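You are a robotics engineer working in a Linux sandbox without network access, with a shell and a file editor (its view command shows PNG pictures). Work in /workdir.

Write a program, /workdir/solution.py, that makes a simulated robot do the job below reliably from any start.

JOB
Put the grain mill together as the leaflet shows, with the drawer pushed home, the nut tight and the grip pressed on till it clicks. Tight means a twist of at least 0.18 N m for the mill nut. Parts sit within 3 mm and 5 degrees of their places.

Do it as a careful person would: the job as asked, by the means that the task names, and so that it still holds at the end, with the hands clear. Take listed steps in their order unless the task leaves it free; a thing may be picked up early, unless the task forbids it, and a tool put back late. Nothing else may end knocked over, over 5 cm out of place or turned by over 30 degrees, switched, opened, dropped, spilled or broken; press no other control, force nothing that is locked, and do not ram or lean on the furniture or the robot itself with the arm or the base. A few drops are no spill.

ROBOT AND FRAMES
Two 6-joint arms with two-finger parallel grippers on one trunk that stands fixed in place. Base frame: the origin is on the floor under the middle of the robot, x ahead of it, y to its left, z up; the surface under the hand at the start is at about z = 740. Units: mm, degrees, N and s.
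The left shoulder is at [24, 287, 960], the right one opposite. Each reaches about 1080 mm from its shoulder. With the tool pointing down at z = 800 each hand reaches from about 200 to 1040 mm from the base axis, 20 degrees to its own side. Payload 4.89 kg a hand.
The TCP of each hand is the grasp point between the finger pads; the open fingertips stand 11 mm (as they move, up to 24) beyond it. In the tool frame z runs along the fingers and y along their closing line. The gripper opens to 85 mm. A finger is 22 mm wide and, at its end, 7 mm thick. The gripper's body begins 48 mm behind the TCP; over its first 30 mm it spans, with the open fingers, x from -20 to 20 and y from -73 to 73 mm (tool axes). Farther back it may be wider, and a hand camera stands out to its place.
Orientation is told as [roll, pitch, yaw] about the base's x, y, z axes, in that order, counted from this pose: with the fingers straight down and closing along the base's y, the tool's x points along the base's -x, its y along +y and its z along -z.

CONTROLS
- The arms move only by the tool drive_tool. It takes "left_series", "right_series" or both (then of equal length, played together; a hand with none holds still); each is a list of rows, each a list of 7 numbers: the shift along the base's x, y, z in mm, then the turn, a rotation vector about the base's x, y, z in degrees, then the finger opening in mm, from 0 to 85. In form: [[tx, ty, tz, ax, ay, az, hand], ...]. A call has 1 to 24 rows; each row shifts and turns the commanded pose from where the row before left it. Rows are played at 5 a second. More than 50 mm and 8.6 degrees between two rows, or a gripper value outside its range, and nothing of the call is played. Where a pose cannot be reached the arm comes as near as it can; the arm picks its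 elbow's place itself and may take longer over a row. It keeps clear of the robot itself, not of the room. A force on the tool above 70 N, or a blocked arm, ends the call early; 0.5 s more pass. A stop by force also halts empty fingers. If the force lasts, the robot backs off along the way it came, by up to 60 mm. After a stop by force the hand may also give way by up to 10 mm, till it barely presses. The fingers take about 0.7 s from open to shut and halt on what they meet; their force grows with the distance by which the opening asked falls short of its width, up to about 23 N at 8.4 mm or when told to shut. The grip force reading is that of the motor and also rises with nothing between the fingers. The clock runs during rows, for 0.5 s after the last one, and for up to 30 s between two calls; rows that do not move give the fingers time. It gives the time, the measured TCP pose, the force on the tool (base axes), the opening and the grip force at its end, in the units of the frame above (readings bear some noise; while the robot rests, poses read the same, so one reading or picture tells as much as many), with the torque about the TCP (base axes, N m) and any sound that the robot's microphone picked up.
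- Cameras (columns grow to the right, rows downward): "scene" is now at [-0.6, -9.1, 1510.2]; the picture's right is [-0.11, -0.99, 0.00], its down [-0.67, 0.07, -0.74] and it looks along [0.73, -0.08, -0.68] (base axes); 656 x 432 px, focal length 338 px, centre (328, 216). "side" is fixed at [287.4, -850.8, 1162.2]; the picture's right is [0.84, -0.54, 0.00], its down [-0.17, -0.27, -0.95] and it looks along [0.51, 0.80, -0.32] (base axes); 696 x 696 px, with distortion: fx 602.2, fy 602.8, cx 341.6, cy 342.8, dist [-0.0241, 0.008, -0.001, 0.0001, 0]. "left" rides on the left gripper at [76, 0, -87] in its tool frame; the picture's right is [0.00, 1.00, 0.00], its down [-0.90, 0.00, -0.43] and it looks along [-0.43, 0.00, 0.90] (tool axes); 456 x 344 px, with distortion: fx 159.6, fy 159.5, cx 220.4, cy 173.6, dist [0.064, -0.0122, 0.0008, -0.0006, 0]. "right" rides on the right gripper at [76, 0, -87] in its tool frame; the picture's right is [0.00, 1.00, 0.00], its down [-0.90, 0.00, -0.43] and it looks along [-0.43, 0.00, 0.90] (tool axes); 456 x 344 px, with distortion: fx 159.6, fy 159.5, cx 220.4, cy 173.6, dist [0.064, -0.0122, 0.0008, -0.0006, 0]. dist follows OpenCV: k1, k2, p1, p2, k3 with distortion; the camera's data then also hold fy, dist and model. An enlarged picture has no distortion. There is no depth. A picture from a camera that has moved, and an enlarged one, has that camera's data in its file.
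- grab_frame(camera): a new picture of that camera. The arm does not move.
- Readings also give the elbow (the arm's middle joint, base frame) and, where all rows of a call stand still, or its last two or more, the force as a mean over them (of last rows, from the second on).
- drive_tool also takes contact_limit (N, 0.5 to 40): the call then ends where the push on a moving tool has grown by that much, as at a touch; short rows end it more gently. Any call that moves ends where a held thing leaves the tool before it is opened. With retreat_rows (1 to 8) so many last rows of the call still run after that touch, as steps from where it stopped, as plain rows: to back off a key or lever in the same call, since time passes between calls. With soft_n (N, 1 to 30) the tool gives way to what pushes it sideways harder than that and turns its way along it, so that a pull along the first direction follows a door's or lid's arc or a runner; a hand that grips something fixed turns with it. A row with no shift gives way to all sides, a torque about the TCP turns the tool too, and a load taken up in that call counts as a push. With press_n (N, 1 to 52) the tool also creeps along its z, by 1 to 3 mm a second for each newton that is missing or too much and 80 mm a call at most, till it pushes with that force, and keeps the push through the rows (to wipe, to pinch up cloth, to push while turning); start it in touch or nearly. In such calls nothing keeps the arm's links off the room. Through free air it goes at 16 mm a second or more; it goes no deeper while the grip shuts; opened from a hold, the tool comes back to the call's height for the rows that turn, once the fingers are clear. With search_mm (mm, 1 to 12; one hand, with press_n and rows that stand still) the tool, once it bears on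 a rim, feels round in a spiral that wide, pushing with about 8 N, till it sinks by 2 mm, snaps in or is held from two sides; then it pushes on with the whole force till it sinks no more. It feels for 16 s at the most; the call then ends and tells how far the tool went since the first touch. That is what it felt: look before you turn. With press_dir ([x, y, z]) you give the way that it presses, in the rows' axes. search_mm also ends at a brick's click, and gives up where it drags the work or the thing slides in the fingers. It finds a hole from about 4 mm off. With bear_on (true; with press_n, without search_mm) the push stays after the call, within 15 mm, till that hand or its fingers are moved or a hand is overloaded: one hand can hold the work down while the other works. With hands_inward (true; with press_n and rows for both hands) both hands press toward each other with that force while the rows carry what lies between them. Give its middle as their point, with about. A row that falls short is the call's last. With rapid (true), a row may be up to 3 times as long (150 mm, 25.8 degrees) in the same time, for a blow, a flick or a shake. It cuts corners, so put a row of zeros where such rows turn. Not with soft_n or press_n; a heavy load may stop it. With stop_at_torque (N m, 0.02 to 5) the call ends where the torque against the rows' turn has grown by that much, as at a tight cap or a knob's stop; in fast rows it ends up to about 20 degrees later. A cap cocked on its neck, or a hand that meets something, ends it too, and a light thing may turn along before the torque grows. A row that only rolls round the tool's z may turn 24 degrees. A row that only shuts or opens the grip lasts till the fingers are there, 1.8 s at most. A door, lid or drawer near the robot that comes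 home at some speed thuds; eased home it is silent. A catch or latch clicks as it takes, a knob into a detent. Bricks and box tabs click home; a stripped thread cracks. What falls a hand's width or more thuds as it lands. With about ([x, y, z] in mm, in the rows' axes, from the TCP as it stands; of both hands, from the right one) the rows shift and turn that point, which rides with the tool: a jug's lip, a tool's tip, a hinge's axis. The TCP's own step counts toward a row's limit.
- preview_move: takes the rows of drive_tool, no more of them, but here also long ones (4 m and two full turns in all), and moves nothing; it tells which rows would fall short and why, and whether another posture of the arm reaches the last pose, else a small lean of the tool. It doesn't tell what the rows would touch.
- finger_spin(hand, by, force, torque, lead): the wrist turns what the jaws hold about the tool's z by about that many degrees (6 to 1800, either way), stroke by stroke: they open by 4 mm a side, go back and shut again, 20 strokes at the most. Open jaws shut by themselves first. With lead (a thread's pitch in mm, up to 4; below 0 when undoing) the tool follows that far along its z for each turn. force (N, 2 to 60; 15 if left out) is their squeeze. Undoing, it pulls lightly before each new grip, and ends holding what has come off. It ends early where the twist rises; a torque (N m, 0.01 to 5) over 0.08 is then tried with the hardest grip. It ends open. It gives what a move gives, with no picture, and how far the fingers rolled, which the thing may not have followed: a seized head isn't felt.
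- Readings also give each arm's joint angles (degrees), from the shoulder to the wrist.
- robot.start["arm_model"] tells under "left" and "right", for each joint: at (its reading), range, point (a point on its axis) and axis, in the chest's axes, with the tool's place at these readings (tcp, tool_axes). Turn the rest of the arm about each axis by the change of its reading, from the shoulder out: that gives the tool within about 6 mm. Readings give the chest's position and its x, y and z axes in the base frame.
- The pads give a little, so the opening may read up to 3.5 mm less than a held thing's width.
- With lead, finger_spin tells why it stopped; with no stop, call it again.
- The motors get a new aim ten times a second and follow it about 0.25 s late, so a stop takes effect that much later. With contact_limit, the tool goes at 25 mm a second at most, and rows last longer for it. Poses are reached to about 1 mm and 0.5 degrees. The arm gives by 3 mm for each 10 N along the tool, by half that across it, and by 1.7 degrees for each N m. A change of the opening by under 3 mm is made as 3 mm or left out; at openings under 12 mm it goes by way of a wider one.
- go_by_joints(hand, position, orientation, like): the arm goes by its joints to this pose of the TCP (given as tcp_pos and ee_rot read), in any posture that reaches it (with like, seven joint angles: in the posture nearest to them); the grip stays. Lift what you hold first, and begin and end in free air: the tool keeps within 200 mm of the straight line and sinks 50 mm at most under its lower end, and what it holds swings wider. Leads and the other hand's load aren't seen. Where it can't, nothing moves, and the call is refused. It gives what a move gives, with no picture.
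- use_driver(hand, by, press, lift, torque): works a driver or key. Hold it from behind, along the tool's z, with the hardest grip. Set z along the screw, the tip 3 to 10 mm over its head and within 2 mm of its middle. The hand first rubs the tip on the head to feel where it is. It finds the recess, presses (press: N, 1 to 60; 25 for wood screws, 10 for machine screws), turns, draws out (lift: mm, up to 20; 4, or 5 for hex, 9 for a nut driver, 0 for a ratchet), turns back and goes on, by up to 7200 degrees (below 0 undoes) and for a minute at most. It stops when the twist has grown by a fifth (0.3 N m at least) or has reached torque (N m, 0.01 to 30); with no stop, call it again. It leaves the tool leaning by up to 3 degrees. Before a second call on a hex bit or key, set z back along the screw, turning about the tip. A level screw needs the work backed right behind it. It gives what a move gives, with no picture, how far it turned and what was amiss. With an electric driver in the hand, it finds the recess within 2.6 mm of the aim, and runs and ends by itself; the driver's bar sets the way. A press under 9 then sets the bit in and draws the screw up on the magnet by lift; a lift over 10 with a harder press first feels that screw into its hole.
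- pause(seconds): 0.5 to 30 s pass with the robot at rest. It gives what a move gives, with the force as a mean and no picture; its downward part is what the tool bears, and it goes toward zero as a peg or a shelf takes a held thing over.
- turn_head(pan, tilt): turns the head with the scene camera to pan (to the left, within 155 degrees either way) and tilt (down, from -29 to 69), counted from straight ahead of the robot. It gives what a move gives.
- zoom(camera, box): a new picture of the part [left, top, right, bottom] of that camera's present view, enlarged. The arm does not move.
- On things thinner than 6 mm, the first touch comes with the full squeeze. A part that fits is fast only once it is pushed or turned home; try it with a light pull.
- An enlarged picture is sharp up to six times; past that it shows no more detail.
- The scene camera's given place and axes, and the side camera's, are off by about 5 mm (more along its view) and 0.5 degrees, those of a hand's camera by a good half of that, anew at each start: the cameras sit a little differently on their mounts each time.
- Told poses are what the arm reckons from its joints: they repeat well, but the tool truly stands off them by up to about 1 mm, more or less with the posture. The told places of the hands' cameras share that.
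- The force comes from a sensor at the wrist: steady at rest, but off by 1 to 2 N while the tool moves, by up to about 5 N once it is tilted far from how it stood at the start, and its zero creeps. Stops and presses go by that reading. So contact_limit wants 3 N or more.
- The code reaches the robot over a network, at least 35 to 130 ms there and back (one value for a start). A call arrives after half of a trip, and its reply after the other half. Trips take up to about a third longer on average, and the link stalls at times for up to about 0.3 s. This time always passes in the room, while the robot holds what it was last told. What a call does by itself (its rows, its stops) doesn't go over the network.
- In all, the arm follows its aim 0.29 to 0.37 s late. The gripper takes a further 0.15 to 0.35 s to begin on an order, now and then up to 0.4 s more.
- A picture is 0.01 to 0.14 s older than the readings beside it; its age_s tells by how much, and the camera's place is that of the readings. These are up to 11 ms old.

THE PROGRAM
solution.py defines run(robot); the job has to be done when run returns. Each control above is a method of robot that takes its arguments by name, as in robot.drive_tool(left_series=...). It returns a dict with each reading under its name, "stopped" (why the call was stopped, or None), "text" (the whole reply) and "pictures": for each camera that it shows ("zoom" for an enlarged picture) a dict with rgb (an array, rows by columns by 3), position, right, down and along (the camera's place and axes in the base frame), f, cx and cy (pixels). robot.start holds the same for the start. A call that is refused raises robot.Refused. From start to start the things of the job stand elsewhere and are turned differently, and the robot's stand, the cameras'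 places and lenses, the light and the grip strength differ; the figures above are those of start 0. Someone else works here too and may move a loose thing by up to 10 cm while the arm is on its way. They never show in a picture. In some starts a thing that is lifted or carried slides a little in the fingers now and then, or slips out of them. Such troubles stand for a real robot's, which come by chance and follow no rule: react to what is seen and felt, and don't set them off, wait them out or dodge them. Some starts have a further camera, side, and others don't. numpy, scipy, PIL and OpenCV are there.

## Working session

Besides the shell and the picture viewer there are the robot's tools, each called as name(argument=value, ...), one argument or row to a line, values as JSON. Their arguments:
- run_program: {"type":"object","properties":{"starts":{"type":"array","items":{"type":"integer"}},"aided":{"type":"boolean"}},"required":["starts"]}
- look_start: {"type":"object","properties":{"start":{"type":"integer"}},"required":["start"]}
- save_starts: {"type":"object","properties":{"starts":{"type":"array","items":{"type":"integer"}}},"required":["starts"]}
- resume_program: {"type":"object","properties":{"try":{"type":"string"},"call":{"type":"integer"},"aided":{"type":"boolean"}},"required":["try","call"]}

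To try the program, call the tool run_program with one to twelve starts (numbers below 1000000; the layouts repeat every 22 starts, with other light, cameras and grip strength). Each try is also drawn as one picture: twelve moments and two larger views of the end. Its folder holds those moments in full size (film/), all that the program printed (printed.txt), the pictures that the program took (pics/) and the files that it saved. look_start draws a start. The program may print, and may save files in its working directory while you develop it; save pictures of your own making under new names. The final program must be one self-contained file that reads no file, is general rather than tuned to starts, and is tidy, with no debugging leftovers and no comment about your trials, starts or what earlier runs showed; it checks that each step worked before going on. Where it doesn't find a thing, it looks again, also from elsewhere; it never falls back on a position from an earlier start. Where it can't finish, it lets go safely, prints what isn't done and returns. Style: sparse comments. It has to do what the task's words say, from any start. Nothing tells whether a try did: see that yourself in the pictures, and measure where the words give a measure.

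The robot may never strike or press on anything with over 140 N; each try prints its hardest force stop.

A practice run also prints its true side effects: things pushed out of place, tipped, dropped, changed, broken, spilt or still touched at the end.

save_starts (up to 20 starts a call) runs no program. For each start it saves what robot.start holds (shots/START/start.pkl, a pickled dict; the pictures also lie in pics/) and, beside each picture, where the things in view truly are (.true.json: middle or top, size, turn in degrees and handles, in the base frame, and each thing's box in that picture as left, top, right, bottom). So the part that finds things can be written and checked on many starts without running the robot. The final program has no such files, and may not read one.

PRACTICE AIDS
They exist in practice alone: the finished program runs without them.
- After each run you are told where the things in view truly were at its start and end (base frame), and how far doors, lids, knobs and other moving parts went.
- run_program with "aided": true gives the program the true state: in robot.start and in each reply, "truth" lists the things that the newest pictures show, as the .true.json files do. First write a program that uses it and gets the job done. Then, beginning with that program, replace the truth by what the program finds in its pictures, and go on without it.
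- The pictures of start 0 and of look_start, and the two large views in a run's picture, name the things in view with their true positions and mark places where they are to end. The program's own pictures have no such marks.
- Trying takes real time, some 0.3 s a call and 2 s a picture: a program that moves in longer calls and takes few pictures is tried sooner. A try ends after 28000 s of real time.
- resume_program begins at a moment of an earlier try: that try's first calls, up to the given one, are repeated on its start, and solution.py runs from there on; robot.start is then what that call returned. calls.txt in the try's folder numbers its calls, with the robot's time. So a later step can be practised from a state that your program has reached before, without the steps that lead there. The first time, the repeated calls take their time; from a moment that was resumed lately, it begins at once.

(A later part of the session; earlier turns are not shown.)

View /workdir/pics/panels.png

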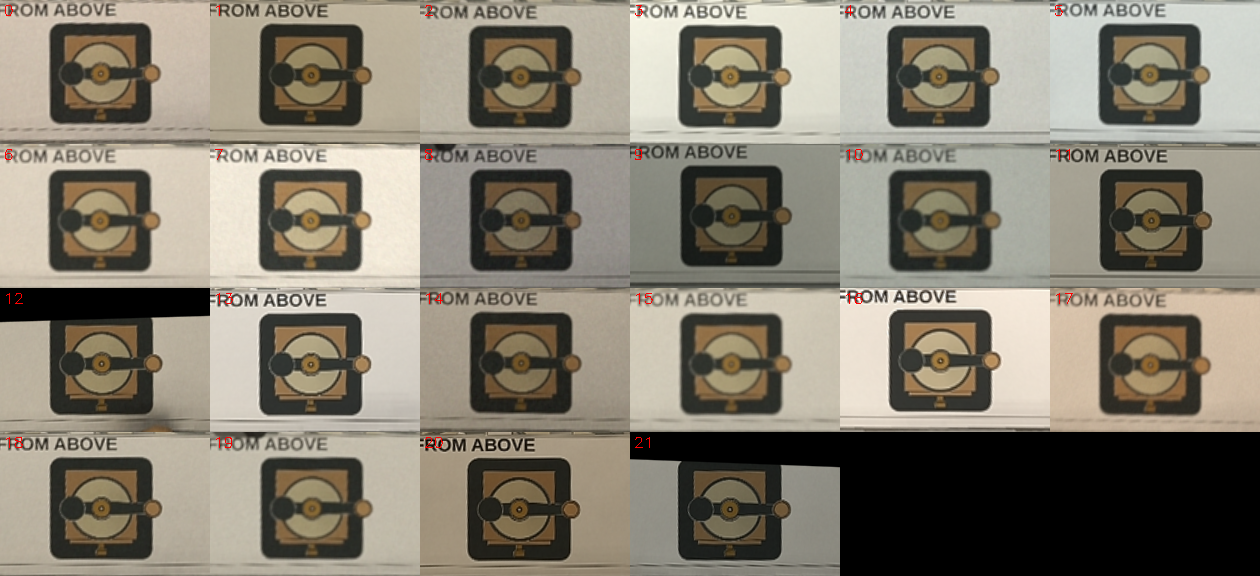

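run_program(
  starts=[134,135,136,137,138,139],
  aided=true,
)

```text
start 134: the program ran to its end; ended at 1437 s after 805 calls; force stops 0; side effects: none; picture: runs/056_start134/film.png
truly, at the start (base frame, mm): mill housing middle [798.0, 135.0, 841.0], turned 87.0 degrees; bed stone middle [726.0, 350.0, 758.0], turned -155.0 degrees; runner stone middle [780.0, 430.0, 790.0], turned -90.0 degrees; hopper middle [919.0, 372.0, 795.0], turned -112.0 degrees; crank middle [922.0, -77.0, 771.0], turned -90.0 degrees; thrust washer middle [837.0, -174.0, 758.0], turned -90.0 degrees; flour drawer middle [770.0, -48.0, 774.0], turned 156.0 degrees; crank grip middle [976.0, -301.0, 753.0], turned -141.0 degrees; mill nut middle [719.0, -174.0, 756.0], turned -74.0 degrees; stone board middle [855.0, 370.0, 744.0], turned -90.0 degrees
truly, at the end (base frame, mm): mill housing middle [639.0, 134.0, 841.0], turned 59.0 degrees; bed stone middle [639.0, 134.0, 834.0], turned -121.0 degrees; runner stone middle [640.0, 134.0, 886.0], turned -120.0 degrees; hopper middle [639.0, 133.0, 868.0], turned -140.0 degrees; crank middle [620.0, 131.0, 924.0], turned 40.0 degrees; thrust washer middle [837.0, -174.0, 758.0], turned -90.0 degrees; flour drawer middle [654.0, 126.0, 780.0], turned 59.0 degrees; crank grip middle [976.0, -301.0, 753.0], turned -141.0 degrees; mill nut middle [719.0, -174.0, 756.0], turned -74.0 degrees; crank board middle [837.0, -104.0, 748.0], turned -90.0 degrees; stone board middle [855.0, 370.0, 744.0], turned -90.0 degrees
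truly, parts that move: light switch rocker turns from -7 (shut) to 7 (open) degrees: -7 at the start, -7 to -7 on the way, -7 at the end
Setback: the crank cannot be placed from this grasp.
Setback: the crank slipped out of the fingers.
Setback: the crank is not where it was.
Setback: the crank is not where it was.
Setback: the crank cannot be reached.
Setback: the crank is not to be seen.
Setback: the crank is not where it was.
Setback: the crank is not where it was.
Setback: the crank cannot be reached.
Setback: the crank is not to be seen.
Setback: the crank cannot be reached.
FAILED Setback('too many setbacks')

start 135: the program ran to its end; ended at 927 s after 453 calls; force stops 0; side effects: none; picture: runs/056_start135/film.png
truly, at the start (base frame, mm): mill housing middle [885.0, -72.0, 841.0], turned 80.0 degrees; bed stone middle [794.0, 153.0, 758.0], turned 11.0 degrees; runner stone middle [827.0, 235.0, 790.0], turned -79.0 degrees; hopper middle [954.0, 249.0, 795.0], turned 31.0 degrees; crank middle [990.0, -283.0, 771.0], turned -90.0 degrees; thrust washer middle [905.0, -380.0, 758.0], turned -90.0 degrees; flour drawer middle [785.0, -251.0, 774.0], turned 84.0 degrees; crank grip middle [890.0, -205.0, 761.0], turned -178.0 degrees; mill nut middle [799.0, -385.0, 756.0], turned -36.0 degrees
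truly, at the end (base frame, mm): mill housing middle [694.0, -74.0, 841.0], turned 48.0 degrees; bed stone middle [694.0, -74.0, 834.0], turned 47.0 degrees; runner stone middle [694.0, -75.0, 886.0], turned -71.0 degrees; hopper middle [694.0, -73.0, 868.0], turned -6.0 degrees; crank middle [703.0, -65.0, 935.0], turned 48.0 degrees; thrust washer middle [694.0, -74.0, 929.0], turned -63.0 degrees; flour drawer middle [707.0, -85.0, 780.0], turned 48.0 degrees; crank grip middle [751.0, -12.0, 948.0], turned 174.0 degrees; mill nut middle [694.0, -74.0, 939.0], turned -128.0 degrees
truly, parts that move: light switch rocker turns from -7 (shut) to 7 (open) degrees: -7 at the start, -7 to -7 on the way, -7 at the end
DONE 927.0

start 136: the program ran to its end; ended at 932 s after 447 calls; force stops 0; side effects: none; picture: runs/056_start136/film.png
truly, at the start (base frame, mm): mill housing middle [864.0, -2.0, 841.0], turned -89.0 degrees; bed stone middle [717.0, 183.0, 758.0], turned 161.0 degrees; runner stone middle [768.0, 313.0, 790.0], turned -96.0 degrees; hopper middle [912.0, 223.0, 795.0], turned -11.0 degrees; crank middle [940.0, -233.0, 771.0], turned -90.0 degrees; thrust washer middle [855.0, -330.0, 758.0], turned -90.0 degrees; flour drawer middle [825.0, -207.0, 774.0], turned -128.0 degrees; crank grip middle [978.0, -365.0, 761.0], turned -76.0 degrees; mill nut middle [737.0, -334.0, 756.0], turned 15.0 degrees
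truly, at the end (base frame, mm): mill housing middle [644.0, 2.0, 841.0], turned -86.0 degrees; bed stone middle [644.0, 3.0, 834.0], turned 93.0 degrees; runner stone middle [643.0, 3.0, 886.0], turned -146.0 degrees; hopper middle [643.0, 3.0, 868.0], turned -34.0 degrees; crank middle [644.0, -10.0, 935.0], turned -87.0 degrees; thrust washer middle [644.0, 2.0, 929.0], turned -60.0 degrees; flour drawer middle [627.0, 0.0, 780.0], turned -86.0 degrees; crank grip middle [648.0, -82.0, 948.0], turned -40.0 degrees; mill nut middle [644.0, 2.0, 939.0], turned -20.0 degrees
truly, parts that move: light switch rocker turns from -7 (shut) to 7 (open) degrees: -7 at the start, -7 to -7 on the way, -7 at the end
DONE 932.1

start 137: the program ran to its end; ended at 901 s after 418 calls; force stops 0; side effects: none; picture: runs/056_start137/film.png
truly, at the start (base frame, mm): mill housing middle [884.0, -20.0, 841.0], turned -90.0 degrees; bed stone middle [829.0, 125.0, 758.0], turned -148.0 degrees; runner stone middle [780.0, 287.0, 790.0], turned -90.0 degrees; hopper middle [939.0, 296.0, 795.0], turned 65.0 degrees; crank middle [944.0, -216.0, 771.0], turned -91.0 degrees; thrust washer middle [847.0, -324.0, 758.0], turned -95.0 degrees; flour drawer middle [746.0, -209.0, 774.0], turned 20.0 degrees; crank grip middle [914.0, -365.0, 761.0], turned -128.0 degrees; mill nut middle [772.0, -318.0, 756.0], turned -95.0 degrees; crank board middle [853.0, -255.0, 748.0], turned -95.0 degrees
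truly, at the end (base frame, mm): mill housing middle [658.0, -8.0, 841.0], turned -83.0 degrees; bed stone middle [659.0, -7.0, 834.0], turned -83.0 degrees; runner stone middle [659.0, -8.0, 886.0], turned -142.0 degrees; hopper middle [658.0, -7.0, 868.0], turned 42.0 degrees; crank middle [660.0, -21.0, 935.0], turned -82.0 degrees; thrust washer middle [658.0, -7.0, 929.0], turned -86.0 degrees; flour drawer middle [641.0, -10.0, 780.0], turned -83.0 degrees; crank grip middle [670.0, -92.0, 948.0], turned -108.0 degrees; mill nut middle [658.0, -8.0, 939.0], turned -145.0 degrees
truly, parts that move: light switch rocker turns from -7 (shut) to 7 (open) degrees: -7 at the start, -7 to -7 on the way, -7 at the end
DONE 900.9

start 138: the program ran to its end; ended at 1054 s after 483 calls; force stops 0; side effects: none; picture: runs/056_start138/film.png
truly, at the start (base frame, mm): mill housing middle [848.0, -37.0, 841.0], turned -88.0 degrees; bed stone middle [717.0, 117.0, 758.0], turned -9.0 degrees; runner stone middle [762.0, 282.0, 790.0], turned -88.0 degrees; hopper middle [899.0, 241.0, 795.0], turned 93.0 degrees; crank middle [929.0, -228.0, 771.0], turned 95.0 degrees; thrust washer middle [855.0, -330.0, 758.0], turned -90.0 degrees; flour drawer middle [803.0, -215.0, 774.0], turned -90.0 degrees; crank grip middle [926.0, -450.0, 753.0], turned 17.0 degrees; mill nut middle [741.0, -305.0, 756.0], turned 102.0 degrees; crank board middle [855.0, -260.0, 748.0], turned -90.0 degrees; stone board middle [839.0, 225.0, 744.0], turned -88.0 degrees
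truly, at the end (base frame, mm): mill housing middle [645.0, -27.0, 841.0], turned -75.0 degrees; bed stone middle [645.0, -27.0, 834.0], turned -76.0 degrees; runner stone middle [646.0, -27.0, 886.0], turned -135.0 degrees; hopper middle [646.0, -27.0, 868.0], turned 75.0 degrees; crank middle [649.0, -40.0, 935.0], turned -76.0 degrees; thrust washer middle [645.0, -28.0, 929.0], turned -68.0 degrees; flour drawer middle [629.0, -31.0, 780.0], turned -75.0 degrees; crank grip middle [667.0, -110.0, 948.0], turned 48.0 degrees; mill nut middle [645.0, -27.0, 939.0], turned 63.0 degrees
truly, parts that move: light switch rocker turns from -7 (shut) to 7 (open) degrees: -7 at the start, -7 to -7 on the way, -7 at the end
Setback: the drawer is not where it was.
DONE 1053.7

start 139: the program ran to its end; ended at 908 s after 444 calls; force stops 0; side effects: none; picture: runs/056_start139/film.png
truly, at the start (base frame, mm): mill housing middle [795.0, 75.0, 841.0], turned -93.0 degrees; bed stone middle [793.0, 221.0, 758.0], turned -106.0 degrees; runner stone middle [726.0, 383.0, 790.0], turned -90.0 degrees; hopper middle [864.0, 353.0, 795.0], turned -49.0 degrees; crank middle [890.0, -133.0, 771.0], turned -90.0 degrees; thrust washer middle [805.0, -230.0, 758.0], turned -90.0 degrees; flour drawer middle [722.0, -117.0, 774.0], turned 11.0 degrees; crank grip middle [816.0, -64.0, 761.0], turned 130.0 degrees; mill nut middle [654.0, -233.0, 748.0], turned -35.0 degrees; stone board middle [800.0, 323.0, 744.0], turned -90.0 degrees; crank board middle [805.0, -160.0, 748.0], turned -90.0 degrees
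truly, at the end (base frame, mm): mill housing middle [625.0, 75.0, 841.0], turned -107.0 degrees; bed stone middle [626.0, 74.0, 834.0], turned -107.0 degrees; runner stone middle [625.0, 75.0, 886.0], turned -107.0 degrees; hopper middle [626.0, 75.0, 868.0], turned -80.0 degrees; crank middle [621.0, 62.0, 935.0], turned -107.0 degrees; thrust washer middle [625.0, 75.0, 929.0], turned -60.0 degrees; flour drawer middle [609.0, 80.0, 780.0], turned -107.0 degrees; crank grip middle [599.0, -6.0, 948.0], turned 137.0 degrees; mill nut middle [625.0, 75.0, 939.0], turned -110.0 degrees
truly, parts that move: light switch rocker turns from -7 (shut) to 7 (open) degrees: -7 at the start, -7 to -7 on the way, -7 at the end
DONE 907.8
```

run_program(
  starts=[140,141,142,143,144,145],
  aided=true,
)

```text
start 140: the program ran to its end; ended at 1005 s after 504 calls; force stops 0; side effects: none; picture: runs/057_start140/film.png
truly, at the start (base frame, mm): mill housing middle [861.0, -8.0, 841.0], turned -94.0 degrees; bed stone middle [776.0, 218.0, 758.0], turned -99.0 degrees; runner stone middle [761.0, 303.0, 790.0], turned -78.0 degrees; hopper middle [941.0, 277.0, 795.0], turned -102.0 degrees; crank middle [923.0, -241.0, 771.0], turned 102.0 degrees; thrust washer middle [855.0, -330.0, 758.0], turned -90.0 degrees; flour drawer middle [725.0, -219.0, 774.0], turned -165.0 degrees; crank grip middle [882.0, -450.0, 753.0], turned 69.0 degrees; mill nut middle [826.0, -281.0, 756.0], turned 71.0 degrees; stone board middle [847.0, 260.0, 744.0], turned -78.0 degrees; crank board middle [855.0, -260.0, 748.0], turned -90.0 degrees
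truly, at the end (base frame, mm): mill housing middle [651.0, -7.0, 841.0], turned -114.0 degrees; bed stone middle [651.0, -7.0, 834.0], turned -115.0 degrees; runner stone middle [650.0, -7.0, 886.0], turned -113.0 degrees; hopper middle [650.0, -6.0, 868.0], turned -118.0 degrees; crank middle [645.0, -19.0, 935.0], turned -114.0 degrees; thrust washer middle [651.0, -7.0, 929.0], turned -69.0 degrees; flour drawer middle [635.0, 0.0, 780.0], turned -114.0 degrees; crank grip middle [615.0, -84.0, 948.0], turned 78.0 degrees; mill nut middle [651.0, -7.0, 939.0], turned 26.0 degrees
Setback: the bed stone is not where it was.
DONE 1005.0

start 141: the program ran to its end; ended at 1025 s after 511 calls; force stops 0; side effects: none; picture: runs/057_start141/film.png
truly, at the start (base frame, mm): mill housing middle [770.0, -21.0, 841.0], turned -79.0 degrees; bed stone middle [825.0, 134.0, 758.0], turned 161.0 degrees; runner stone middle [649.0, 294.0, 790.0], turned -94.0 degrees; hopper middle [821.0, 282.0, 795.0], turned -87.0 degrees; crank middle [840.0, -233.0, 771.0], turned -90.0 degrees; thrust washer middle [755.0, -330.0, 758.0], turned -90.0 degrees; flour drawer middle [681.0, -223.0, 774.0], turned -45.0 degrees; crank grip middle [930.0, -409.0, 753.0], turned 159.0 degrees; mill nut middle [680.0, -330.0, 756.0], turned -90.0 degrees; stone board middle [720.0, 230.0, 744.0], turned -94.0 degrees; crank board middle [755.0, -260.0, 748.0], turned -90.0 degrees
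truly, at the end (base frame, mm): mill housing middle [625.0, -7.0, 841.0], turned -76.0 degrees; bed stone middle [626.0, -7.0, 834.0], turned 103.0 degrees; runner stone middle [625.0, -7.0, 886.0], turned -137.0 degrees; hopper middle [625.0, -7.0, 868.0], turned -106.0 degrees; crank middle [628.0, -20.0, 935.0], turned -78.0 degrees; thrust washer middle [625.0, -7.0, 929.0], turned -74.0 degrees; flour drawer middle [609.0, -12.0, 780.0], turned -76.0 degrees; crank grip middle [644.0, -90.0, 949.0], turned -133.0 degrees; mill nut middle [625.0, -7.0, 939.0], turned -142.0 degrees
truly, parts that move: light switch rocker turns from -7 (shut) to 7 (open) degrees: -7 at the start, -7 to -7 on the way, -7 at the end
Setback: the drawer is not where it was.
DONE 1024.8

start 142: the program ran to its end; ended at 1155 s after 596 calls; force stops 0; side effects: none; picture: runs/057_start142/film.png
truly, at the start (base frame, mm): mill housing middle [790.0, 22.0, 841.0], turned 95.0 degrees; bed stone middle [747.0, 252.0, 758.0], turned -177.0 degrees; runner stone middle [738.0, 330.0, 790.0], turned -83.0 degrees; hopper middle [895.0, 279.0, 795.0], turned 99.0 degrees; crank middle [955.0, -188.0, 770.0], turned 118.0 degrees; thrust washer middle [855.0, -280.0, 758.0], turned -90.0 degrees; flour drawer middle [803.0, -165.0, 774.0], turned -90.0 degrees; crank grip middle [951.0, -315.0, 761.0], turned -20.0 degrees; mill nut middle [776.0, -268.0, 756.0], turned 12.0 degrees; crank board middle [855.0, -210.0, 748.0], turned -90.0 degrees; stone board middle [819.0, 280.0, 744.0], turned -83.0 degrees
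truly, at the end (base frame, mm): mill housing middle [624.0, 24.0, 841.0], turned 111.0 degrees; bed stone middle [624.0, 24.0, 834.0], turned 111.0 degrees; runner stone middle [624.0, 24.0, 886.0], turned -127.0 degrees; hopper middle [624.0, 24.0, 868.0], turned 74.0 degrees; crank middle [619.0, 37.0, 935.0], turned 111.0 degrees; thrust washer middle [624.0, 24.0, 929.0], turned -58.0 degrees; flour drawer middle [640.0, 30.0, 780.0], turned 111.0 degrees; crank grip middle [593.0, 104.0, 948.0], turned -63.0 degrees; mill nut middle [624.0, 24.0, 939.0], turned 11.0 degrees
truly, parts that move: light switch rocker turns from -7 (shut) to 7 (open) degrees: -7 at the start, -7 to -7 on the way, -7 at the end
Setback: the crank slipped out of the fingers.
Setback: the crank slipped out of the fingers.
Setback: the grip slipped out of the fingers.
DONE 1155.4

start 143: the program ran to its end; ended at 956 s after 497 calls; force stops 0; side effects: none; picture: runs/057_start143/film.png
truly, at the start (base frame, mm): mill housing middle [760.0, -27.0, 841.0], turned -90.0 degrees; bed stone middle [642.0, 131.0, 758.0], turned 48.0 degrees; runner stone middle [658.0, 287.0, 790.0], turned -97.0 degrees; hopper middle [801.0, 154.0, 795.0], turned 96.0 degrees; crank middle [843.0, -247.0, 771.0], turned -94.0 degrees; thrust washer middle [751.0, -337.0, 758.0], turned -94.0 degrees; flour drawer middle [717.0, -218.0, 774.0], turned 179.0 degrees; crank grip middle [869.0, -375.0, 761.0], turned 73.0 degrees; mill nut middle [652.0, -321.0, 756.0], turned -35.0 degrees; stone board middle [724.0, 218.0, 744.0], turned -97.0 degrees; crank board middle [756.0, -267.0, 748.0], turned -94.0 degrees
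truly, at the end (base frame, mm): mill housing middle [623.0, -25.0, 841.0], turned -94.0 degrees; bed stone middle [623.0, -25.0, 834.0], turned 85.0 degrees; runner stone middle [624.0, -25.0, 886.0], turned -154.0 degrees; hopper middle [622.0, -25.0, 868.0], turned 87.0 degrees; crank middle [623.0, -39.0, 935.0], turned -93.0 degrees; thrust washer middle [623.0, -26.0, 930.0], turned -72.0 degrees; flour drawer middle [606.0, -24.0, 780.0], turned -94.0 degrees; crank grip middle [619.0, -110.0, 949.0], turned 111.0 degrees; mill nut middle [623.0, -25.0, 940.0], turned 53.0 degrees
truly, parts that move: light switch rocker turns from -7 (shut) to 7 (open) degrees: -7 at the start, -7 to -7 on the way, -7 at the end
Setback: the crank slipped out of the fingers.
DONE 956.0

start 144: the program ran to its end; ended at 955 s after 479 calls; force stops 0; side effects: none; picture: runs/057_start144/film.png
truly, at the start (base frame, mm): mill housing middle [652.0, -6.0, 841.0], turned -91.0 degrees; bed stone middle [616.0, 135.0, 758.0], turned 6.0 degrees; runner stone middle [580.0, 280.0, 790.0], turned -90.0 degrees; hopper middle [739.0, 176.0, 795.0], turned 141.0 degrees; crank middle [740.0, -233.0, 771.0], turned -90.0 degrees; thrust washer middle [655.0, -330.0, 758.0], turned -90.0 degrees; flour drawer middle [603.0, -215.0, 774.0], turned -90.0 degrees; crank grip middle [817.0, -176.0, 753.0], turned 5.0 degrees; mill nut middle [530.0, -332.0, 756.0], turned -1.0 degrees; crank board middle [655.0, -260.0, 748.0], turned -90.0 degrees; stone board middle [655.0, 220.0, 744.0], turned -90.0 degrees
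truly, at the end (base frame, mm): mill housing middle [652.0, -6.0, 841.0], turned -92.0 degrees; bed stone middle [652.0, -5.0, 834.0], turned 86.0 degrees; runner stone middle [652.0, -5.0, 886.0], turned -92.0 degrees; hopper middle [651.0, -6.0, 868.0], turned 133.0 degrees; crank middle [651.0, -19.0, 935.0], turned -91.0 degrees; thrust washer middle [651.0, -6.0, 930.0], turned -62.0 degrees; flour drawer middle [635.0, -6.0, 780.0], turned -92.0 degrees; crank grip middle [649.0, -90.0, 949.0], turned 26.0 degrees; mill nut middle [652.0, -6.0, 940.0], turned 91.0 degrees
truly, parts that move: light switch rocker turns from -7 (shut) to 7 (open) degrees: -7 at the start, -7 to -7 on the way, -7 at the end
Setback: the nut slipped out of the fingers.
DONE 954.7

start 145: the program ran to its end; ended at 1829 s after 1086 calls; force stops 0; side effects: none; picture: runs/057_start145/film.png
truly, at the start (base frame, mm): mill housing middle [611.0, -68.0, 841.0], turned -95.0 degrees; bed stone middle [501.0, 86.0, 758.0], turned -55.0 degrees; runner stone middle [510.0, 233.0, 790.0], turned -93.0 degrees; hopper middle [655.0, 138.0, 795.0], turned 25.0 degrees; crank middle [742.0, -282.0, 762.0], turned -95.0 degrees; thrust washer middle [605.0, -380.0, 758.0], turned -90.0 degrees; flour drawer middle [513.0, -260.0, 774.0], turned -177.0 degrees; crank grip middle [651.0, -244.0, 761.0], turned -164.0 degrees; mill nut middle [410.0, -304.0, 748.0], turned 71.0 degrees; crank board middle [605.0, -310.0, 748.0], turned -90.0 degrees; stone board middle [581.0, 169.0, 744.0], turned -93.0 degrees; mill leaflet middle [880.0, -70.0, 873.0], turned -90.0 degrees
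truly, at the end (base frame, mm): mill housing middle [611.0, -68.0, 841.0], turned -95.0 degrees; bed stone middle [610.0, -68.0, 834.0], turned -94.0 degrees; runner stone middle [612.0, -68.0, 886.0], turned -94.0 degrees; hopper middle [611.0, -67.0, 868.0], turned 10.0 degrees; crank middle [610.0, -81.0, 935.0], turned -95.0 degrees; thrust washer middle [611.0, -68.0, 929.0], turned -67.0 degrees; flour drawer middle [594.0, -67.0, 780.0], turned -95.0 degrees; crank grip middle [561.0, -370.0, 768.0], turned -8.0 degrees; mill nut middle [611.0, -68.0, 939.0], turned 26.0 degrees; mill leaflet middle [880.0, -70.0, 873.0], turned -90.0 degrees; crank board middle [605.0, -310.0, 748.0], turned -90.0 degrees
truly, parts that move: light switch rocker turns from -7 (shut) to 7 (open) degrees: -7 at the start, -7 to -7 on the way, -7 at the end
Setback: the drawer slipped out of the fingers.
Setback: the fingers did not close on the bed stone.
Setback: the grip slipped out of the fingers.
Setback: the grip is not where it was.
Setback: the grip cannot be reached.
Setback: the grip cannot be reached.
Setback: the grip cannot be reached.
Setback: the grip is not to be seen.
Setback: the grip is not where it was.
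Setback: the grip cannot be reached.
Setback: the grip cannot be reached.
Setback: the grip cannot be reached.
Setback: the grip is not where it was.
FAILED Setback('too many setbacks')
```

```bash
cd /workdir; awk '/before_crank/{f=1} f' runs/056_start134/log.txt | grep -v "refit\|still [bhlrngw]" | cut -c1-200 | head -130
```

```text
 472.4 STATE before_crank 256
 472.4 plan crank Way 3.8 right (array([ 0.07,  0.16, -0.98]), array([-1.,  0., 24.]), 2.0)
 485.8 study crank 0.7 0.77 moved [1.6 1.4 0. ] tilt 0.0 ERR[0.6 0.9 0.1] yaw0.2 t0
 488.2 study crank 0.72 0.78 moved [1.5 1.2 0. ] tilt 0.0 ERR[0.5 0.7 0.1] yaw0.1 t0
 488.2 plan crank Way 3.2 right (array([ 0.08,  0.16, -0.98]), array([-1.,  0., 24.]), 2.0)
 494.6 feel [  2.    4.1 -25.6] None [920.1 -66.9 785.2] [-0.7  0.3  0. ] 49.1
 496.3 feel [ 0.8  1.2 -5.1] None [922.  -65.7 780.1] [-0.5  0.4  0.4] 49.1
 497.8 closed crank 31.2 43.8 [-0.6  0.3  0.4] [ 1.1 -0.   0.2]
 499.7 lifted 31.2 [-0.5  0.6 -2.3] [-0.1  -0.07 -0.03]
 499.7 load crank 0.7 [ 1.28  0.29 -0.83] [-1.3 -3.4 -0.3] ERR[0.8 2.  1.3] yaw1.1 t0
 499.7 SETBACK the crank cannot be placed from this grasp
 501.1 STATE setback272 272
 511.5 feel [ -0.   -0.  -44.6] None [ 606.3 -350.1  764.9] [-0.8  0.4  2.9] 31.2
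 512.8 feel [ -0.   -0.  -11.6] stopped in row 4  [ 606.3 -350.1  764.9] [-0.5  0.5  1.6] 31.2
 515.4 feel [ -0.  -0. -14.] stopped in row 6  [ 606.  -349.8  765.1] [-1.2  0.5 -2. ] 31.2
 518.2 put down crank [ 608.85 -348.17  741.18] askew 4 tool [ 0.13  0.11 -0.98] [-0.5 -0.3 -3.6]
 544.6 still crank 0.59 ERR[0.1 1.6 1.9] yaw-1.0 t0
 544.6 plan crank Way 2.7 right (array([-0.03, -0.05, -1.  ]), array([ 0.,  0., 24.]), 1.3)
 551.7 study crank 0.82 0.85 moved [-0.1 -0.3 -5.2] tilt 0.0 ERR[ 0.1  1.3 -0.1] yaw-0.2 t0
 554.2 study crank 0.79 0.83 moved [ 0.  -0.  -5.2] tilt 0.0 ERR[ 0.1  1.5 -0.1] yaw-0.1 t0
 554.2 plan crank Way 2.5 right (array([ 0.,  0., -1.]), array([ 0.,  0., 24.]), 1.3)
 559.4 feel [  0.   0. -26.] None [ 608.2 -347.1  770.6] [-0.8  0.6 -0.1] 49.1
 561.3 feel [-0.2  0.1 -6.4] None [ 608.2 -347.   763.4] [-0.8  0.9  0.8] 49.1
 562.8 closed crank 30.8 43.9 [-0.4  0.8  0.9] [ 0.3 -0.1 -0.7]
 564.7 lifted 30.8 [-0.9  0.8 -2.6] [-0.12 -0.12 -0.01]
 564.7 load crank 0.83 [ 0.24 -0.32 -1.05] [ 0.5  0.3 -1.2] ERR[-0.4  1.3  1.4] yaw-0.2 t0
 576.6 LOST crank [641. 139. 982.]
 576.6 SETBACK the crank slipped out of the fingers
 577.7 STATE setback325 325
 602.3 find rests 0.66 
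 613.3 study crank 0.24 0.29 moved [-0.8 -3.3  2. ] tilt 0.0 ERR[24.4 12.9 15.1] yaw23.5 t90
 613.3 SETBACK the crank is not where it was
 614.7 STATE setback359 359
 637.4 find rests 0.69 
 637.4 find crank 0.2 ERR[  60.3  -67.6 -178. ] yaw14.4 t90
 674.0 rummage crank 0.11 ERR[ 176.3  131.2 -160. ] yaw-46.5 t90 0
 674.0 rummage crank 0.56 ERR[-0.7 -0.3  1.3] yaw-0.5 t90 90
 708.6 study crank 0.75 0.81 moved [-0.2 -0.8  8.8] tilt 90.1 ERR[-0.9 -1.1  0.6] yaw-1.1 t90
 713.6 study crank 0.83 0.27 moved [ 2.2  2.2 -0.1] tilt 90.1 ERR[ 1.5  1.8 -8.3] yaw-0.4 t90
 713.6 SETBACK the crank is not where it was
 715.3 STATE setback413 413
 736.4 find rests 0.7 
 736.4 find crank 0.18 ERR[ 166.9 -349.6 -167.8] yaw-45.4 t90
 770.1 rummage crank 0.17 ERR[ 166.8 -349.5 -167.8] yaw-45.5 t90 173
 770.1 rummage crank 0.38 ERR[-20.8  16.4 -50.9] yaw16.8 t90 85
 806.4 study crank 0.46 0.55 moved [-3.8 -1.8 -1.8] tilt 81.8 ERR[-24.6  14.6 -52.6] yaw32.1 t90
 815.8 study crank 0.46 0.6 moved [-4.   4.5  0.5] tilt 78.8 ERR[-24.8  20.9 -50.4] yaw35.9 t90
 815.8 plan crank Way inf None None
 826.6 study crank 0.47 0.59 moved [-1.9  2.6 -0. ] tilt 70.5 ERR[-26.7  23.5 -50.5] yaw51.0 t90
 836.1 study crank 0.46 0.59 moved [-4.4 -2.6 -2.8] tilt 78.8 ERR[-29.1  18.3 -53.2] yaw47.0 t90
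 836.1 plan crank Way inf None None
 836.1 plan crank WayAside inf None None
 836.1 plan crank WayAside inf None None
 836.1 plan crank WayAside inf None None
 836.1 plan crank WayAside inf None None
 836.1 SETBACK the crank cannot be reached
 840.8 STATE setback475 475
 867.6 find crank 0.17 ERR[ 108.5  197.5 -168.6] yaw57.3 t90
 904.4 rummage crank 0.19 ERR[ -36.7   44.9 -168.8] yaw21.1 t90 169
 904.4 rummage crank 0.28 ERR[-14.  -10.5  -6.2] yaw-179.2 t90 81
 904.4 SETBACK the crank is not to be seen
 935.6 STATE setback526 526
 958.2 find washer 0.36 ERR[-0.8  0.8  0.9] yaw90.0 t0
 958.2 find crank 0.21 ERR[  69.4  -51.1 -161.7] yaw13.0 t90
 997.9 rummage crank 0.11 ERR[ 171.2  131.2 -159.5] yaw-46.8 t90 0
 997.9 rummage crank 0.56 ERR[-0.8 -0.3  1.2] yaw-0.5 t90 90
1032.5 study crank 0.76 0.81 moved [-0.5 -0.9  8.5] tilt 90.2 ERR[-1.2 -1.2  0.5] yaw-1.1 t90
1037.6 study crank 0.81 0.23 moved [ 2.  2. -0.] tilt 90.1 ERR[ 1.2  1.7 -8. ] yaw-0.4 t90
1037.6 SETBACK the crank is not where it was
1039.2 STATE setback580 580
1060.5 find rests 0.69 
1060.5 find crank 0.18 ERR[ 166.7 -349.7 -167.4] yaw-45.5 t90
1094.7 rummage crank 0.17 ERR[ 166.8 -349.5 -167.5] yaw-45.7 t90 173
1094.7 rummage crank 0.38 ERR[-24.  13. -50.] yaw19.4 t90 86
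1131.1 study crank 0.44 0.55 moved [-0.6  1.3 -2.2] tilt 81.7 ERR[-24.7  14.3 -52.2] yaw32.8 t90
1131.1 SETBACK the crank is not where it was
1132.4 STATE setback632 632
1156.5 find crank 0.17 ERR[ 108.4  197.3 -168.5] yaw57.4 t90
1193.4 rummage crank 0.2 ERR[ -37.4   45.4 -171.2] yaw20.9 t90 171
1193.4 rummage crank 0.31 ERR[ 15.1  16.7 -79.3] yaw-19.5 t90 103
1227.0 study crank 0.63 0.67 moved [ 2.8 -2.1 -1.4] tilt 103.8 ERR[ 17.9  14.6 -80.7] yaw-25.5 t90
1231.2 study crank 0.59 0.66 moved [ 3.2 -5.6 -3.1] tilt 105.8 ERR[ 18.3  11.1 -82.4] yaw-30.0 t90
1231.2 plan crank Way inf None None
1236.8 study crank 0.64 0.71 moved [ 2.2 -0.7  0.9] tilt 107.6 ERR[ 20.5  10.4 -81.5] yaw-30.7 t90
1241.0 study crank 0.59 0.68 moved [ 0.8 -3.   1. ] tilt 108.6 ERR[ 19.1   8.2 -81.4] yaw-33.1 t90
1241.0 plan crank Way inf None None
1241.0 plan crank WayAside inf None None
1241.0 plan crank WayAside inf None None
1241.0 plan crank WayAside inf None None
1241.0 plan crank WayAside inf None None
1241.0 SETBACK the crank cannot be reached
1243.7 STATE setback692 692
1266.3 find crank 0.21 ERR[  69.5  -51.1 -161.7] yaw13.6 t90
1301.2 rummage crank 0.11 ERR[ 114.3  194.9 -164.8] yaw53.7 t90 19
1301.2 rummage crank 0.27 ERR[  7.5  29.  -66.3] yaw-7.7 t90 92
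1301.2 SETBACK the crank is not to be seen
1332.5 STATE setback741 741
1352.5 find rests 0.67 
1352.5 find crank 0.18 ERR[ 166.9 -349.8 -167.4] yaw-45.1 t90
1383.0 rummage crank 0.16 ERR[ 166.9 -349.5 -167.5] yaw-45.4 t90 173
1383.0 rummage crank 0.49 ERR[-14.4  16.3   1. ] yaw0.5 t90 90
1416.9 study crank 0.52 0.68 moved [-0.5 -0.3  9.7] tilt 90.5 ERR[-15.  16.   2.] yaw0.2 t90
1422.0 study crank 0.52 0.56 moved [ 1.2 -2.  -0.2] tilt 90.0 ERR[-13.3  14.3  -7.8] yaw0.6 t90
1422.0 plan crank Way inf None None
1428.2 study crank 0.5 0.66 moved [-1.7  1.4  9.2] tilt 90.2 ERR[-15.   15.7   1.4] yaw-0.3 t90
1433.3 study crank 0.5 0.55 moved [-0.1  0.3  0. ] tilt 90.2 ERR[-13.3  14.6  -7.8] yaw0.6 t90
1433.3 plan crank Way inf None None
1433.3 plan crank WayAside inf None None
1433.3 plan crank WayAside inf None None
1433.3 plan crank WayAside inf None None
1433.3 plan crank WayAside inf None None
1433.3 SETBACK the crank cannot be reached
1435.5 STATE setback800 800
1435.5 Traceback (most recent call last):
  File "<string>", line 51, in drive
  File "/workdir/src/h_job.py", line 442, in assemble
    self.fit_rest(['washer', 'nut'])
    ~~~~~~~~~~~~~^^^^^^^^^^^^^^^^^^^
  File "/workdir/src/h_job.py", line 449, in fit_rest
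    self.persist(self.fit_part, name)
    ~~~~~~~~~~~~^^^^^^^^^^^^^^^^^^^^^
  File "/workdir/src/h_job.py", line 437, in persist
    raise Setback('too many setbacks')
<run_path>.Setback: too many setbacks

1436.7 STATE fail 805
```

```bash
cd /workdir; awk '/before_grip/{f=1} f' runs/057_start145/log.txt | grep -v "refit\|still [bhlrnw]" | cut -c1-200 | head -110
```

```text
1133.5 STATE before_grip 543
1133.5 plan grip Way 2.0 right (array([-0.14,  0.38, -0.91]), array([23.,  0., 31.]), 0.8)
1143.5 study grip 0.92 0.93 moved [ 0.3  0.  -0. ] tilt 78.0 ERR[ 2.4 -0.2 -0.1] yaw93.6 t78
1145.9 study grip 0.92 0.93 moved [ 0.2 -0.2 -0. ] tilt 78.0 ERR[ 2.2 -0.5 -0.1] yaw93.6 t78
1145.9 plan grip Way 1.6 right (array([-0.14,  0.38, -0.91]), array([23.,  0., 31.]), 0.8)
1152.2 feel [ -3.5  10.  -23.8] None [ 659.2 -259.5  781.3] [-0.8 -0.7 -0.5] 48.0
1154.1 feel [-1.3  2.  -5.7] None [ 657.2 -258.4  776.1] [-0.5 -0.5 -0.8] 48.0
1155.6 closed grip 29.3 45.1 [-1.2  0.  -2.1] [ 0.1 -1.1  0.4]
1157.5 lifted 29.3 [-1.5 -0.5 -1.6] [ 0.15 -0.21 -0.1 ]
1157.5 load grip 0.81 [ 0.61  0.87 -1.4 ] [ 0.3  1.  -0.5] ERR[ 1.8 -0.2  1.4] yaw90.2 t77
1165.0 HEARD thud
1165.0 LOST grip [ 655. -206.  915.]
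1165.0 SETBACK the grip slipped out of the fingers
1166.1 STATE setback560 560
1193.2 find grip 0.57 ERR[-0.1 -4.7 -2.6] yaw96.3 t180
1201.2 study grip 0.4 0.39 moved [ 1.2 -2.7  3.6] tilt 0.0 ERR[ 1.1 -7.3  0.7] yaw8.0 t180
1201.2 SETBACK the grip is not where it was
1202.7 STATE setback593 593
1225.1 find grip 0.14 ERR[20.2 -4.4 -6.8] yaw-18.3 t180
1249.7 rummage grip 0.21 ERR[ 7.   4.6 -5.6] yaw14.3 t180 81
1249.7 rummage grip 0.42 ERR[262.4 182.7  27.8] yaw2.2 t180 92
1263.6 study grip 0.69 0.79 moved [-1.7 -3.3 -2.5] tilt 72.0 ERR[260.8 179.4  25.3] yaw4.3 t180
1268.1 study grip 0.55 0.75 moved [-0.9  0.3 -1.8] tilt 78.0 ERR[261.5 183.   26. ] yaw81.8 t180
1268.1 plan grip Way inf None None
1273.6 study grip 0.67 0.75 moved [-0.7 -3.4 -0.3] tilt 72.6 ERR[260.8 179.6  25.7] yaw4.8 t180
1278.0 study grip 0.64 0.57 moved [-0.3 -4.5 -1.7] tilt 70.9 ERR[261.2 178.5  24.3] yaw1.2 t180
1278.0 plan grip Way inf None None
1278.0 plan grip WayAside inf None None
1278.0 SETBACK the grip cannot be reached
1279.9 STATE setback652 652
1305.0 find grip 0.42 ERR[-0.  10.2  2. ] yaw7.1 t180
1329.0 rummage grip 0.23 ERR[ 0.1 12.3  4.7] yaw7.0 t180 15
1329.0 rummage grip 0.41 ERR[247.7 170.9   3.4] yaw36.5 t180 81
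1343.2 study grip 0.69 0.81 moved [-0.9  0.1 -0.2] tilt 83.6 ERR[246.8 171.    3.3] yaw-82.2 t180
1347.7 study grip 0.81 0.7 moved [ 1.3 -0.6 -0.3] tilt 78.1 ERR[249.  170.3   3.1] yaw-80.1 t180
1347.7 plan grip Way inf None None
1353.1 study grip 0.7 0.81 moved [-1.5  0.1 -0.4] tilt 83.2 ERR[247.5 170.4   2.7] yaw-84.3 t180
1357.5 study grip 0.74 0.89 moved [0.1 1.9 1. ] tilt 78.0 ERR[249.1 172.2   4.1] yaw78.1 t180
1357.5 plan grip Way inf None None
1357.5 plan grip WayAside inf None None
1357.5 SETBACK the grip cannot be reached
1359.2 STATE setback711 711
1383.1 find grip 0.18 ERR[ 8.2  6.1 -6.6] yaw17.6 t180
1407.0 rummage grip 0.18 ERR[ 9.5  1.3 -2.1] yaw-21.5 t180 75
1407.0 rummage grip 0.35 ERR[247.5 185.3  -4.6] yaw-58.2 t180 46
1422.9 study grip 0.86 0.91 moved [ 0.5 -0.9 -7.5] tilt 78.0 ERR[248.1 184.4 -14.9] yaw8.8 t180
1427.2 study grip 0.92 0.97 moved [ 0.3  0.2 -7.5] tilt 78.0 ERR[247.9 185.5 -14.9] yaw7.9 t180
1427.2 plan grip Way inf None None
1431.8 study grip 0.97 0.97 moved [ 0.4  0.  -0. ] tilt 78.0 ERR[248.2 185.6 -14.9] yaw7.9 t180
1436.0 study grip 0.93 0.9 moved [ 0.4  0.  -0. ] tilt 78.0 ERR[248.2 185.6 -14.9] yaw8.0 t180
1436.0 plan grip Way inf None None
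1436.0 plan grip WayAside inf None None
1436.0 SETBACK the grip cannot be reached
1437.7 STATE setback770 770
1459.3 find grip 0.14 ERR[20.5 -4.1 -6.8] yaw-13.7 t180
1483.7 rummage grip 0.19 ERR[ 9.1  0.5 -8.7] yaw0.0 t180 81
1483.7 rummage grip 0.23 ERR[241.  161.8  57.2] yaw-20.7 t180 17
1483.7 SETBACK the grip is not to be seen
1494.8 STATE setback819 819
1519.2 find grip 0.58 ERR[ 0.1 -3.8 -1.9] yaw97.0 t180
1526.4 study grip 0.42 0.42 moved [-5.5  4.   3.6] tilt 0.0 ERR[-5.4  0.2  0.6] yaw8.2 t180
1526.4 SETBACK the grip is not where it was
1527.9 STATE setback850 850
1549.3 find grip 0.14 ERR[20.4 -4.5 -6.9] yaw-18.7 t180
1573.6 rummage grip 0.17 ERR[-5.5 -7.8 -6.2] yaw-148.9 t180 70
1573.6 rummage grip 0.38 ERR[264.7 182.2  22.9] yaw-122.5 t180 57
1587.9 study grip 0.73 0.83 moved [-1.7 -1.8 -5.5] tilt 78.0 ERR[263.  180.4  17.5] yaw2.9 t180
1592.3 study grip 0.88 0.92 moved [  0.7  -1.9 -11.9] tilt 78.0 ERR[265.4 180.4  11. ] yaw1.9 t180
1592.3 plan grip Way inf None None
1597.7 study grip 0.92 0.96 moved [-0.4  0.3 -0.1] tilt 78.0 ERR[265.  180.6  10.9] yaw1.1 t180
1602.0 study grip 0.84 0.92 moved [ 0.  -0.7 -1.7] tilt 78.0 ERR[265.4 179.6   9.3] yaw0.6 t180
1602.0 plan grip Way inf None None
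1602.0 plan grip WayAside inf None None
1602.0 SETBACK the grip cannot be reached
1603.6 STATE setback909 909
1628.7 find grip 0.43 ERR[-0.  12.9  6.1] yaw8.5 t180
1652.7 rummage grip 0.2 ERR[ 9.5  2.5 -1.8] yaw30.0 t180 83
1652.7 rummage grip 0.48 ERR[266.9 161.6  26.9] yaw-70.3 t180 128
1667.5 study grip 0.97 0.98 moved [ 2.5  0.6 -6.7] tilt 78.0 ERR[269.4 162.2  20.3] yaw5.7 t180
1671.9 study grip 0.82 0.86 moved [ 0.7 -1.1  0.1] tilt 78.0 ERR[267.5 160.5  27.1] yaw4.9 t180
1671.9 plan grip Way inf None None
1676.5 study grip 0.96 0.97 moved [-0.   1.1  0.4] tilt 78.0 ERR[267.5 161.6  27.4] yaw5.4 t180
1680.8 study grip 0.7 0.78 moved [ 0.4  1.1 -3.9] tilt 78.0 ERR[268.  161.6  23.1] yaw161.5 t180
1680.8 plan grip Way inf None None
1680.8 plan grip WayAside inf None None
1680.8 SETBACK the grip cannot be reached
1682.4 STATE setback968 968
1706.4 find grip 0.15 ERR[16.3 -4.3 -6.9] yaw33.9 t180
1730.3 rummage grip 0.18 ERR[ 8.4  4.9 -1.4] yaw15.8 t180 73
1730.3 rummage grip 0.32 ERR[258.6 181.6  30.7] yaw-3.8 t180 73
1744.8 study grip 0.7 0.76 moved [ 0.8 -1.4 -1.4] tilt 69.3 ERR[259.3 180.1  29.3] yaw2.2 t180
1749.2 study grip 0.57 0.52 moved [ 0.6 -1.3 -0.9] tilt 69.5 ERR[259.1 180.3  29.8] yaw2.3 t180
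1749.2 plan grip Way inf None None
1754.8 study grip 0.67 0.8 moved [ 1.2 -0.1 -2.7] tilt 72.0 ERR[260.3 180.2  27.2] yaw4.0 t180
1759.1 study grip 0.59 0.7 moved [ 2.1 -3.2 -9.2] tilt 78.0 ERR[261.2 177.1  20.6] yaw-1.8 t180
1759.1 plan grip Way inf None None
1759.1 plan grip WayAside inf None None
1759.1 SETBACK the grip cannot be reached
1761.0 STATE setback1027 1027
1782.7 find grip 0.14 ERR[20.7 -4.2 -6.9] yaw-13.6 t180
1807.2 rummage grip 0.2 ERR[ 9.3  0.8 -7.9] yaw4.1 t180 81
1807.2 rummage grip 0.33 ERR[255.7 179.6  35.1] yaw-1.0 t180 56
1821.6 study grip 0.5 0.6 moved [ 3.6 -0.3 -7.2] tilt 78.0 ERR[259.3 179.3  28. ] yaw-138.4 t180
1826.0 study grip 0.44 0.47 moved [ 3.1  0.2 -1.3] tilt 52.3 ERR[258.7 179.8  33.9] yaw105.7 t180
1826.0 SETBACK the grip is not where it was
1827.6 STATE setback1081 1081
1827.6 Traceback (most recent call last):
  File "<string>", line 51, in drive
  File "/workdir/src/h_job.py", line 442, in assemble
    self.fit_rest(['washer', 'nut'])
```

```bash
cd /workdir; ls runs/056_start134 | grep -v pkl | sed -n 40,75p; ls runs/057_start145 | grep "grip.*jpg" | head
```

```text
snap_033_study_hopper.jpg
snap_034_study_hopper.jpg
snap_035_load_hopper.jpg
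snap_036_mill.jpg
snap_037_load_hopper.jpg
snap_038_mill.jpg
snap_039_confirm_hopper.jpg
snap_040_study_crank.jpg
snap_041_study_crank.jpg
snap_042_load_crank.jpg
snap_043_setback.jpg
snap_044_scan.jpg
snap_045_study_crank.jpg
snap_046_study_crank.jpg
snap_047_load_crank.jpg
snap_048_setback.jpg
snap_049_scan.jpg
snap_050_study_crank.jpg
snap_051_setback.jpg
snap_052_scan.jpg
snap_053_circle_crank.jpg
snap_054_study_crank.jpg
snap_055_study_crank.jpg
snap_056_setback.jpg
snap_057_scan.jpg
snap_058_circle_crank.jpg
snap_059_study_crank.jpg
snap_060_study_crank.jpg
snap_061_study_crank.jpg
snap_062_study_crank.jpg
snap_063_setback.jpg
snap_064_scan.jpg
snap_065_circle_crank.jpg
snap_066_setback.jpg
snap_067_scan.jpg
snap_068_circle_crank.jpg
snap_090_study_grip.jpg
snap_091_study_grip.jpg
snap_092_load_grip.jpg
snap_095_study_grip.jpg
snap_098_circle_grip.jpg
snap_099_study_grip.jpg
snap_100_study_grip.jpg
snap_101_study_grip.jpg
snap_102_study_grip.jpg
snap_105_circle_grip.jpg
```

```bash
cd /workdir; python - <<'E'
import cv2,numpy as np
a=[cv2.imread(f) for f in ('runs/056_start134/snap_055_study_crank.jpg','runs/057_start145/snap_095_study_grip.jpg','runs/057_start145/snap_099_study_grip.jpg')]
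b=np.hstack(a[1:]); cv2.imwrite('pics/two.jpg',np.vstack([a[0],b]))
E
```

```text
(no output)
```

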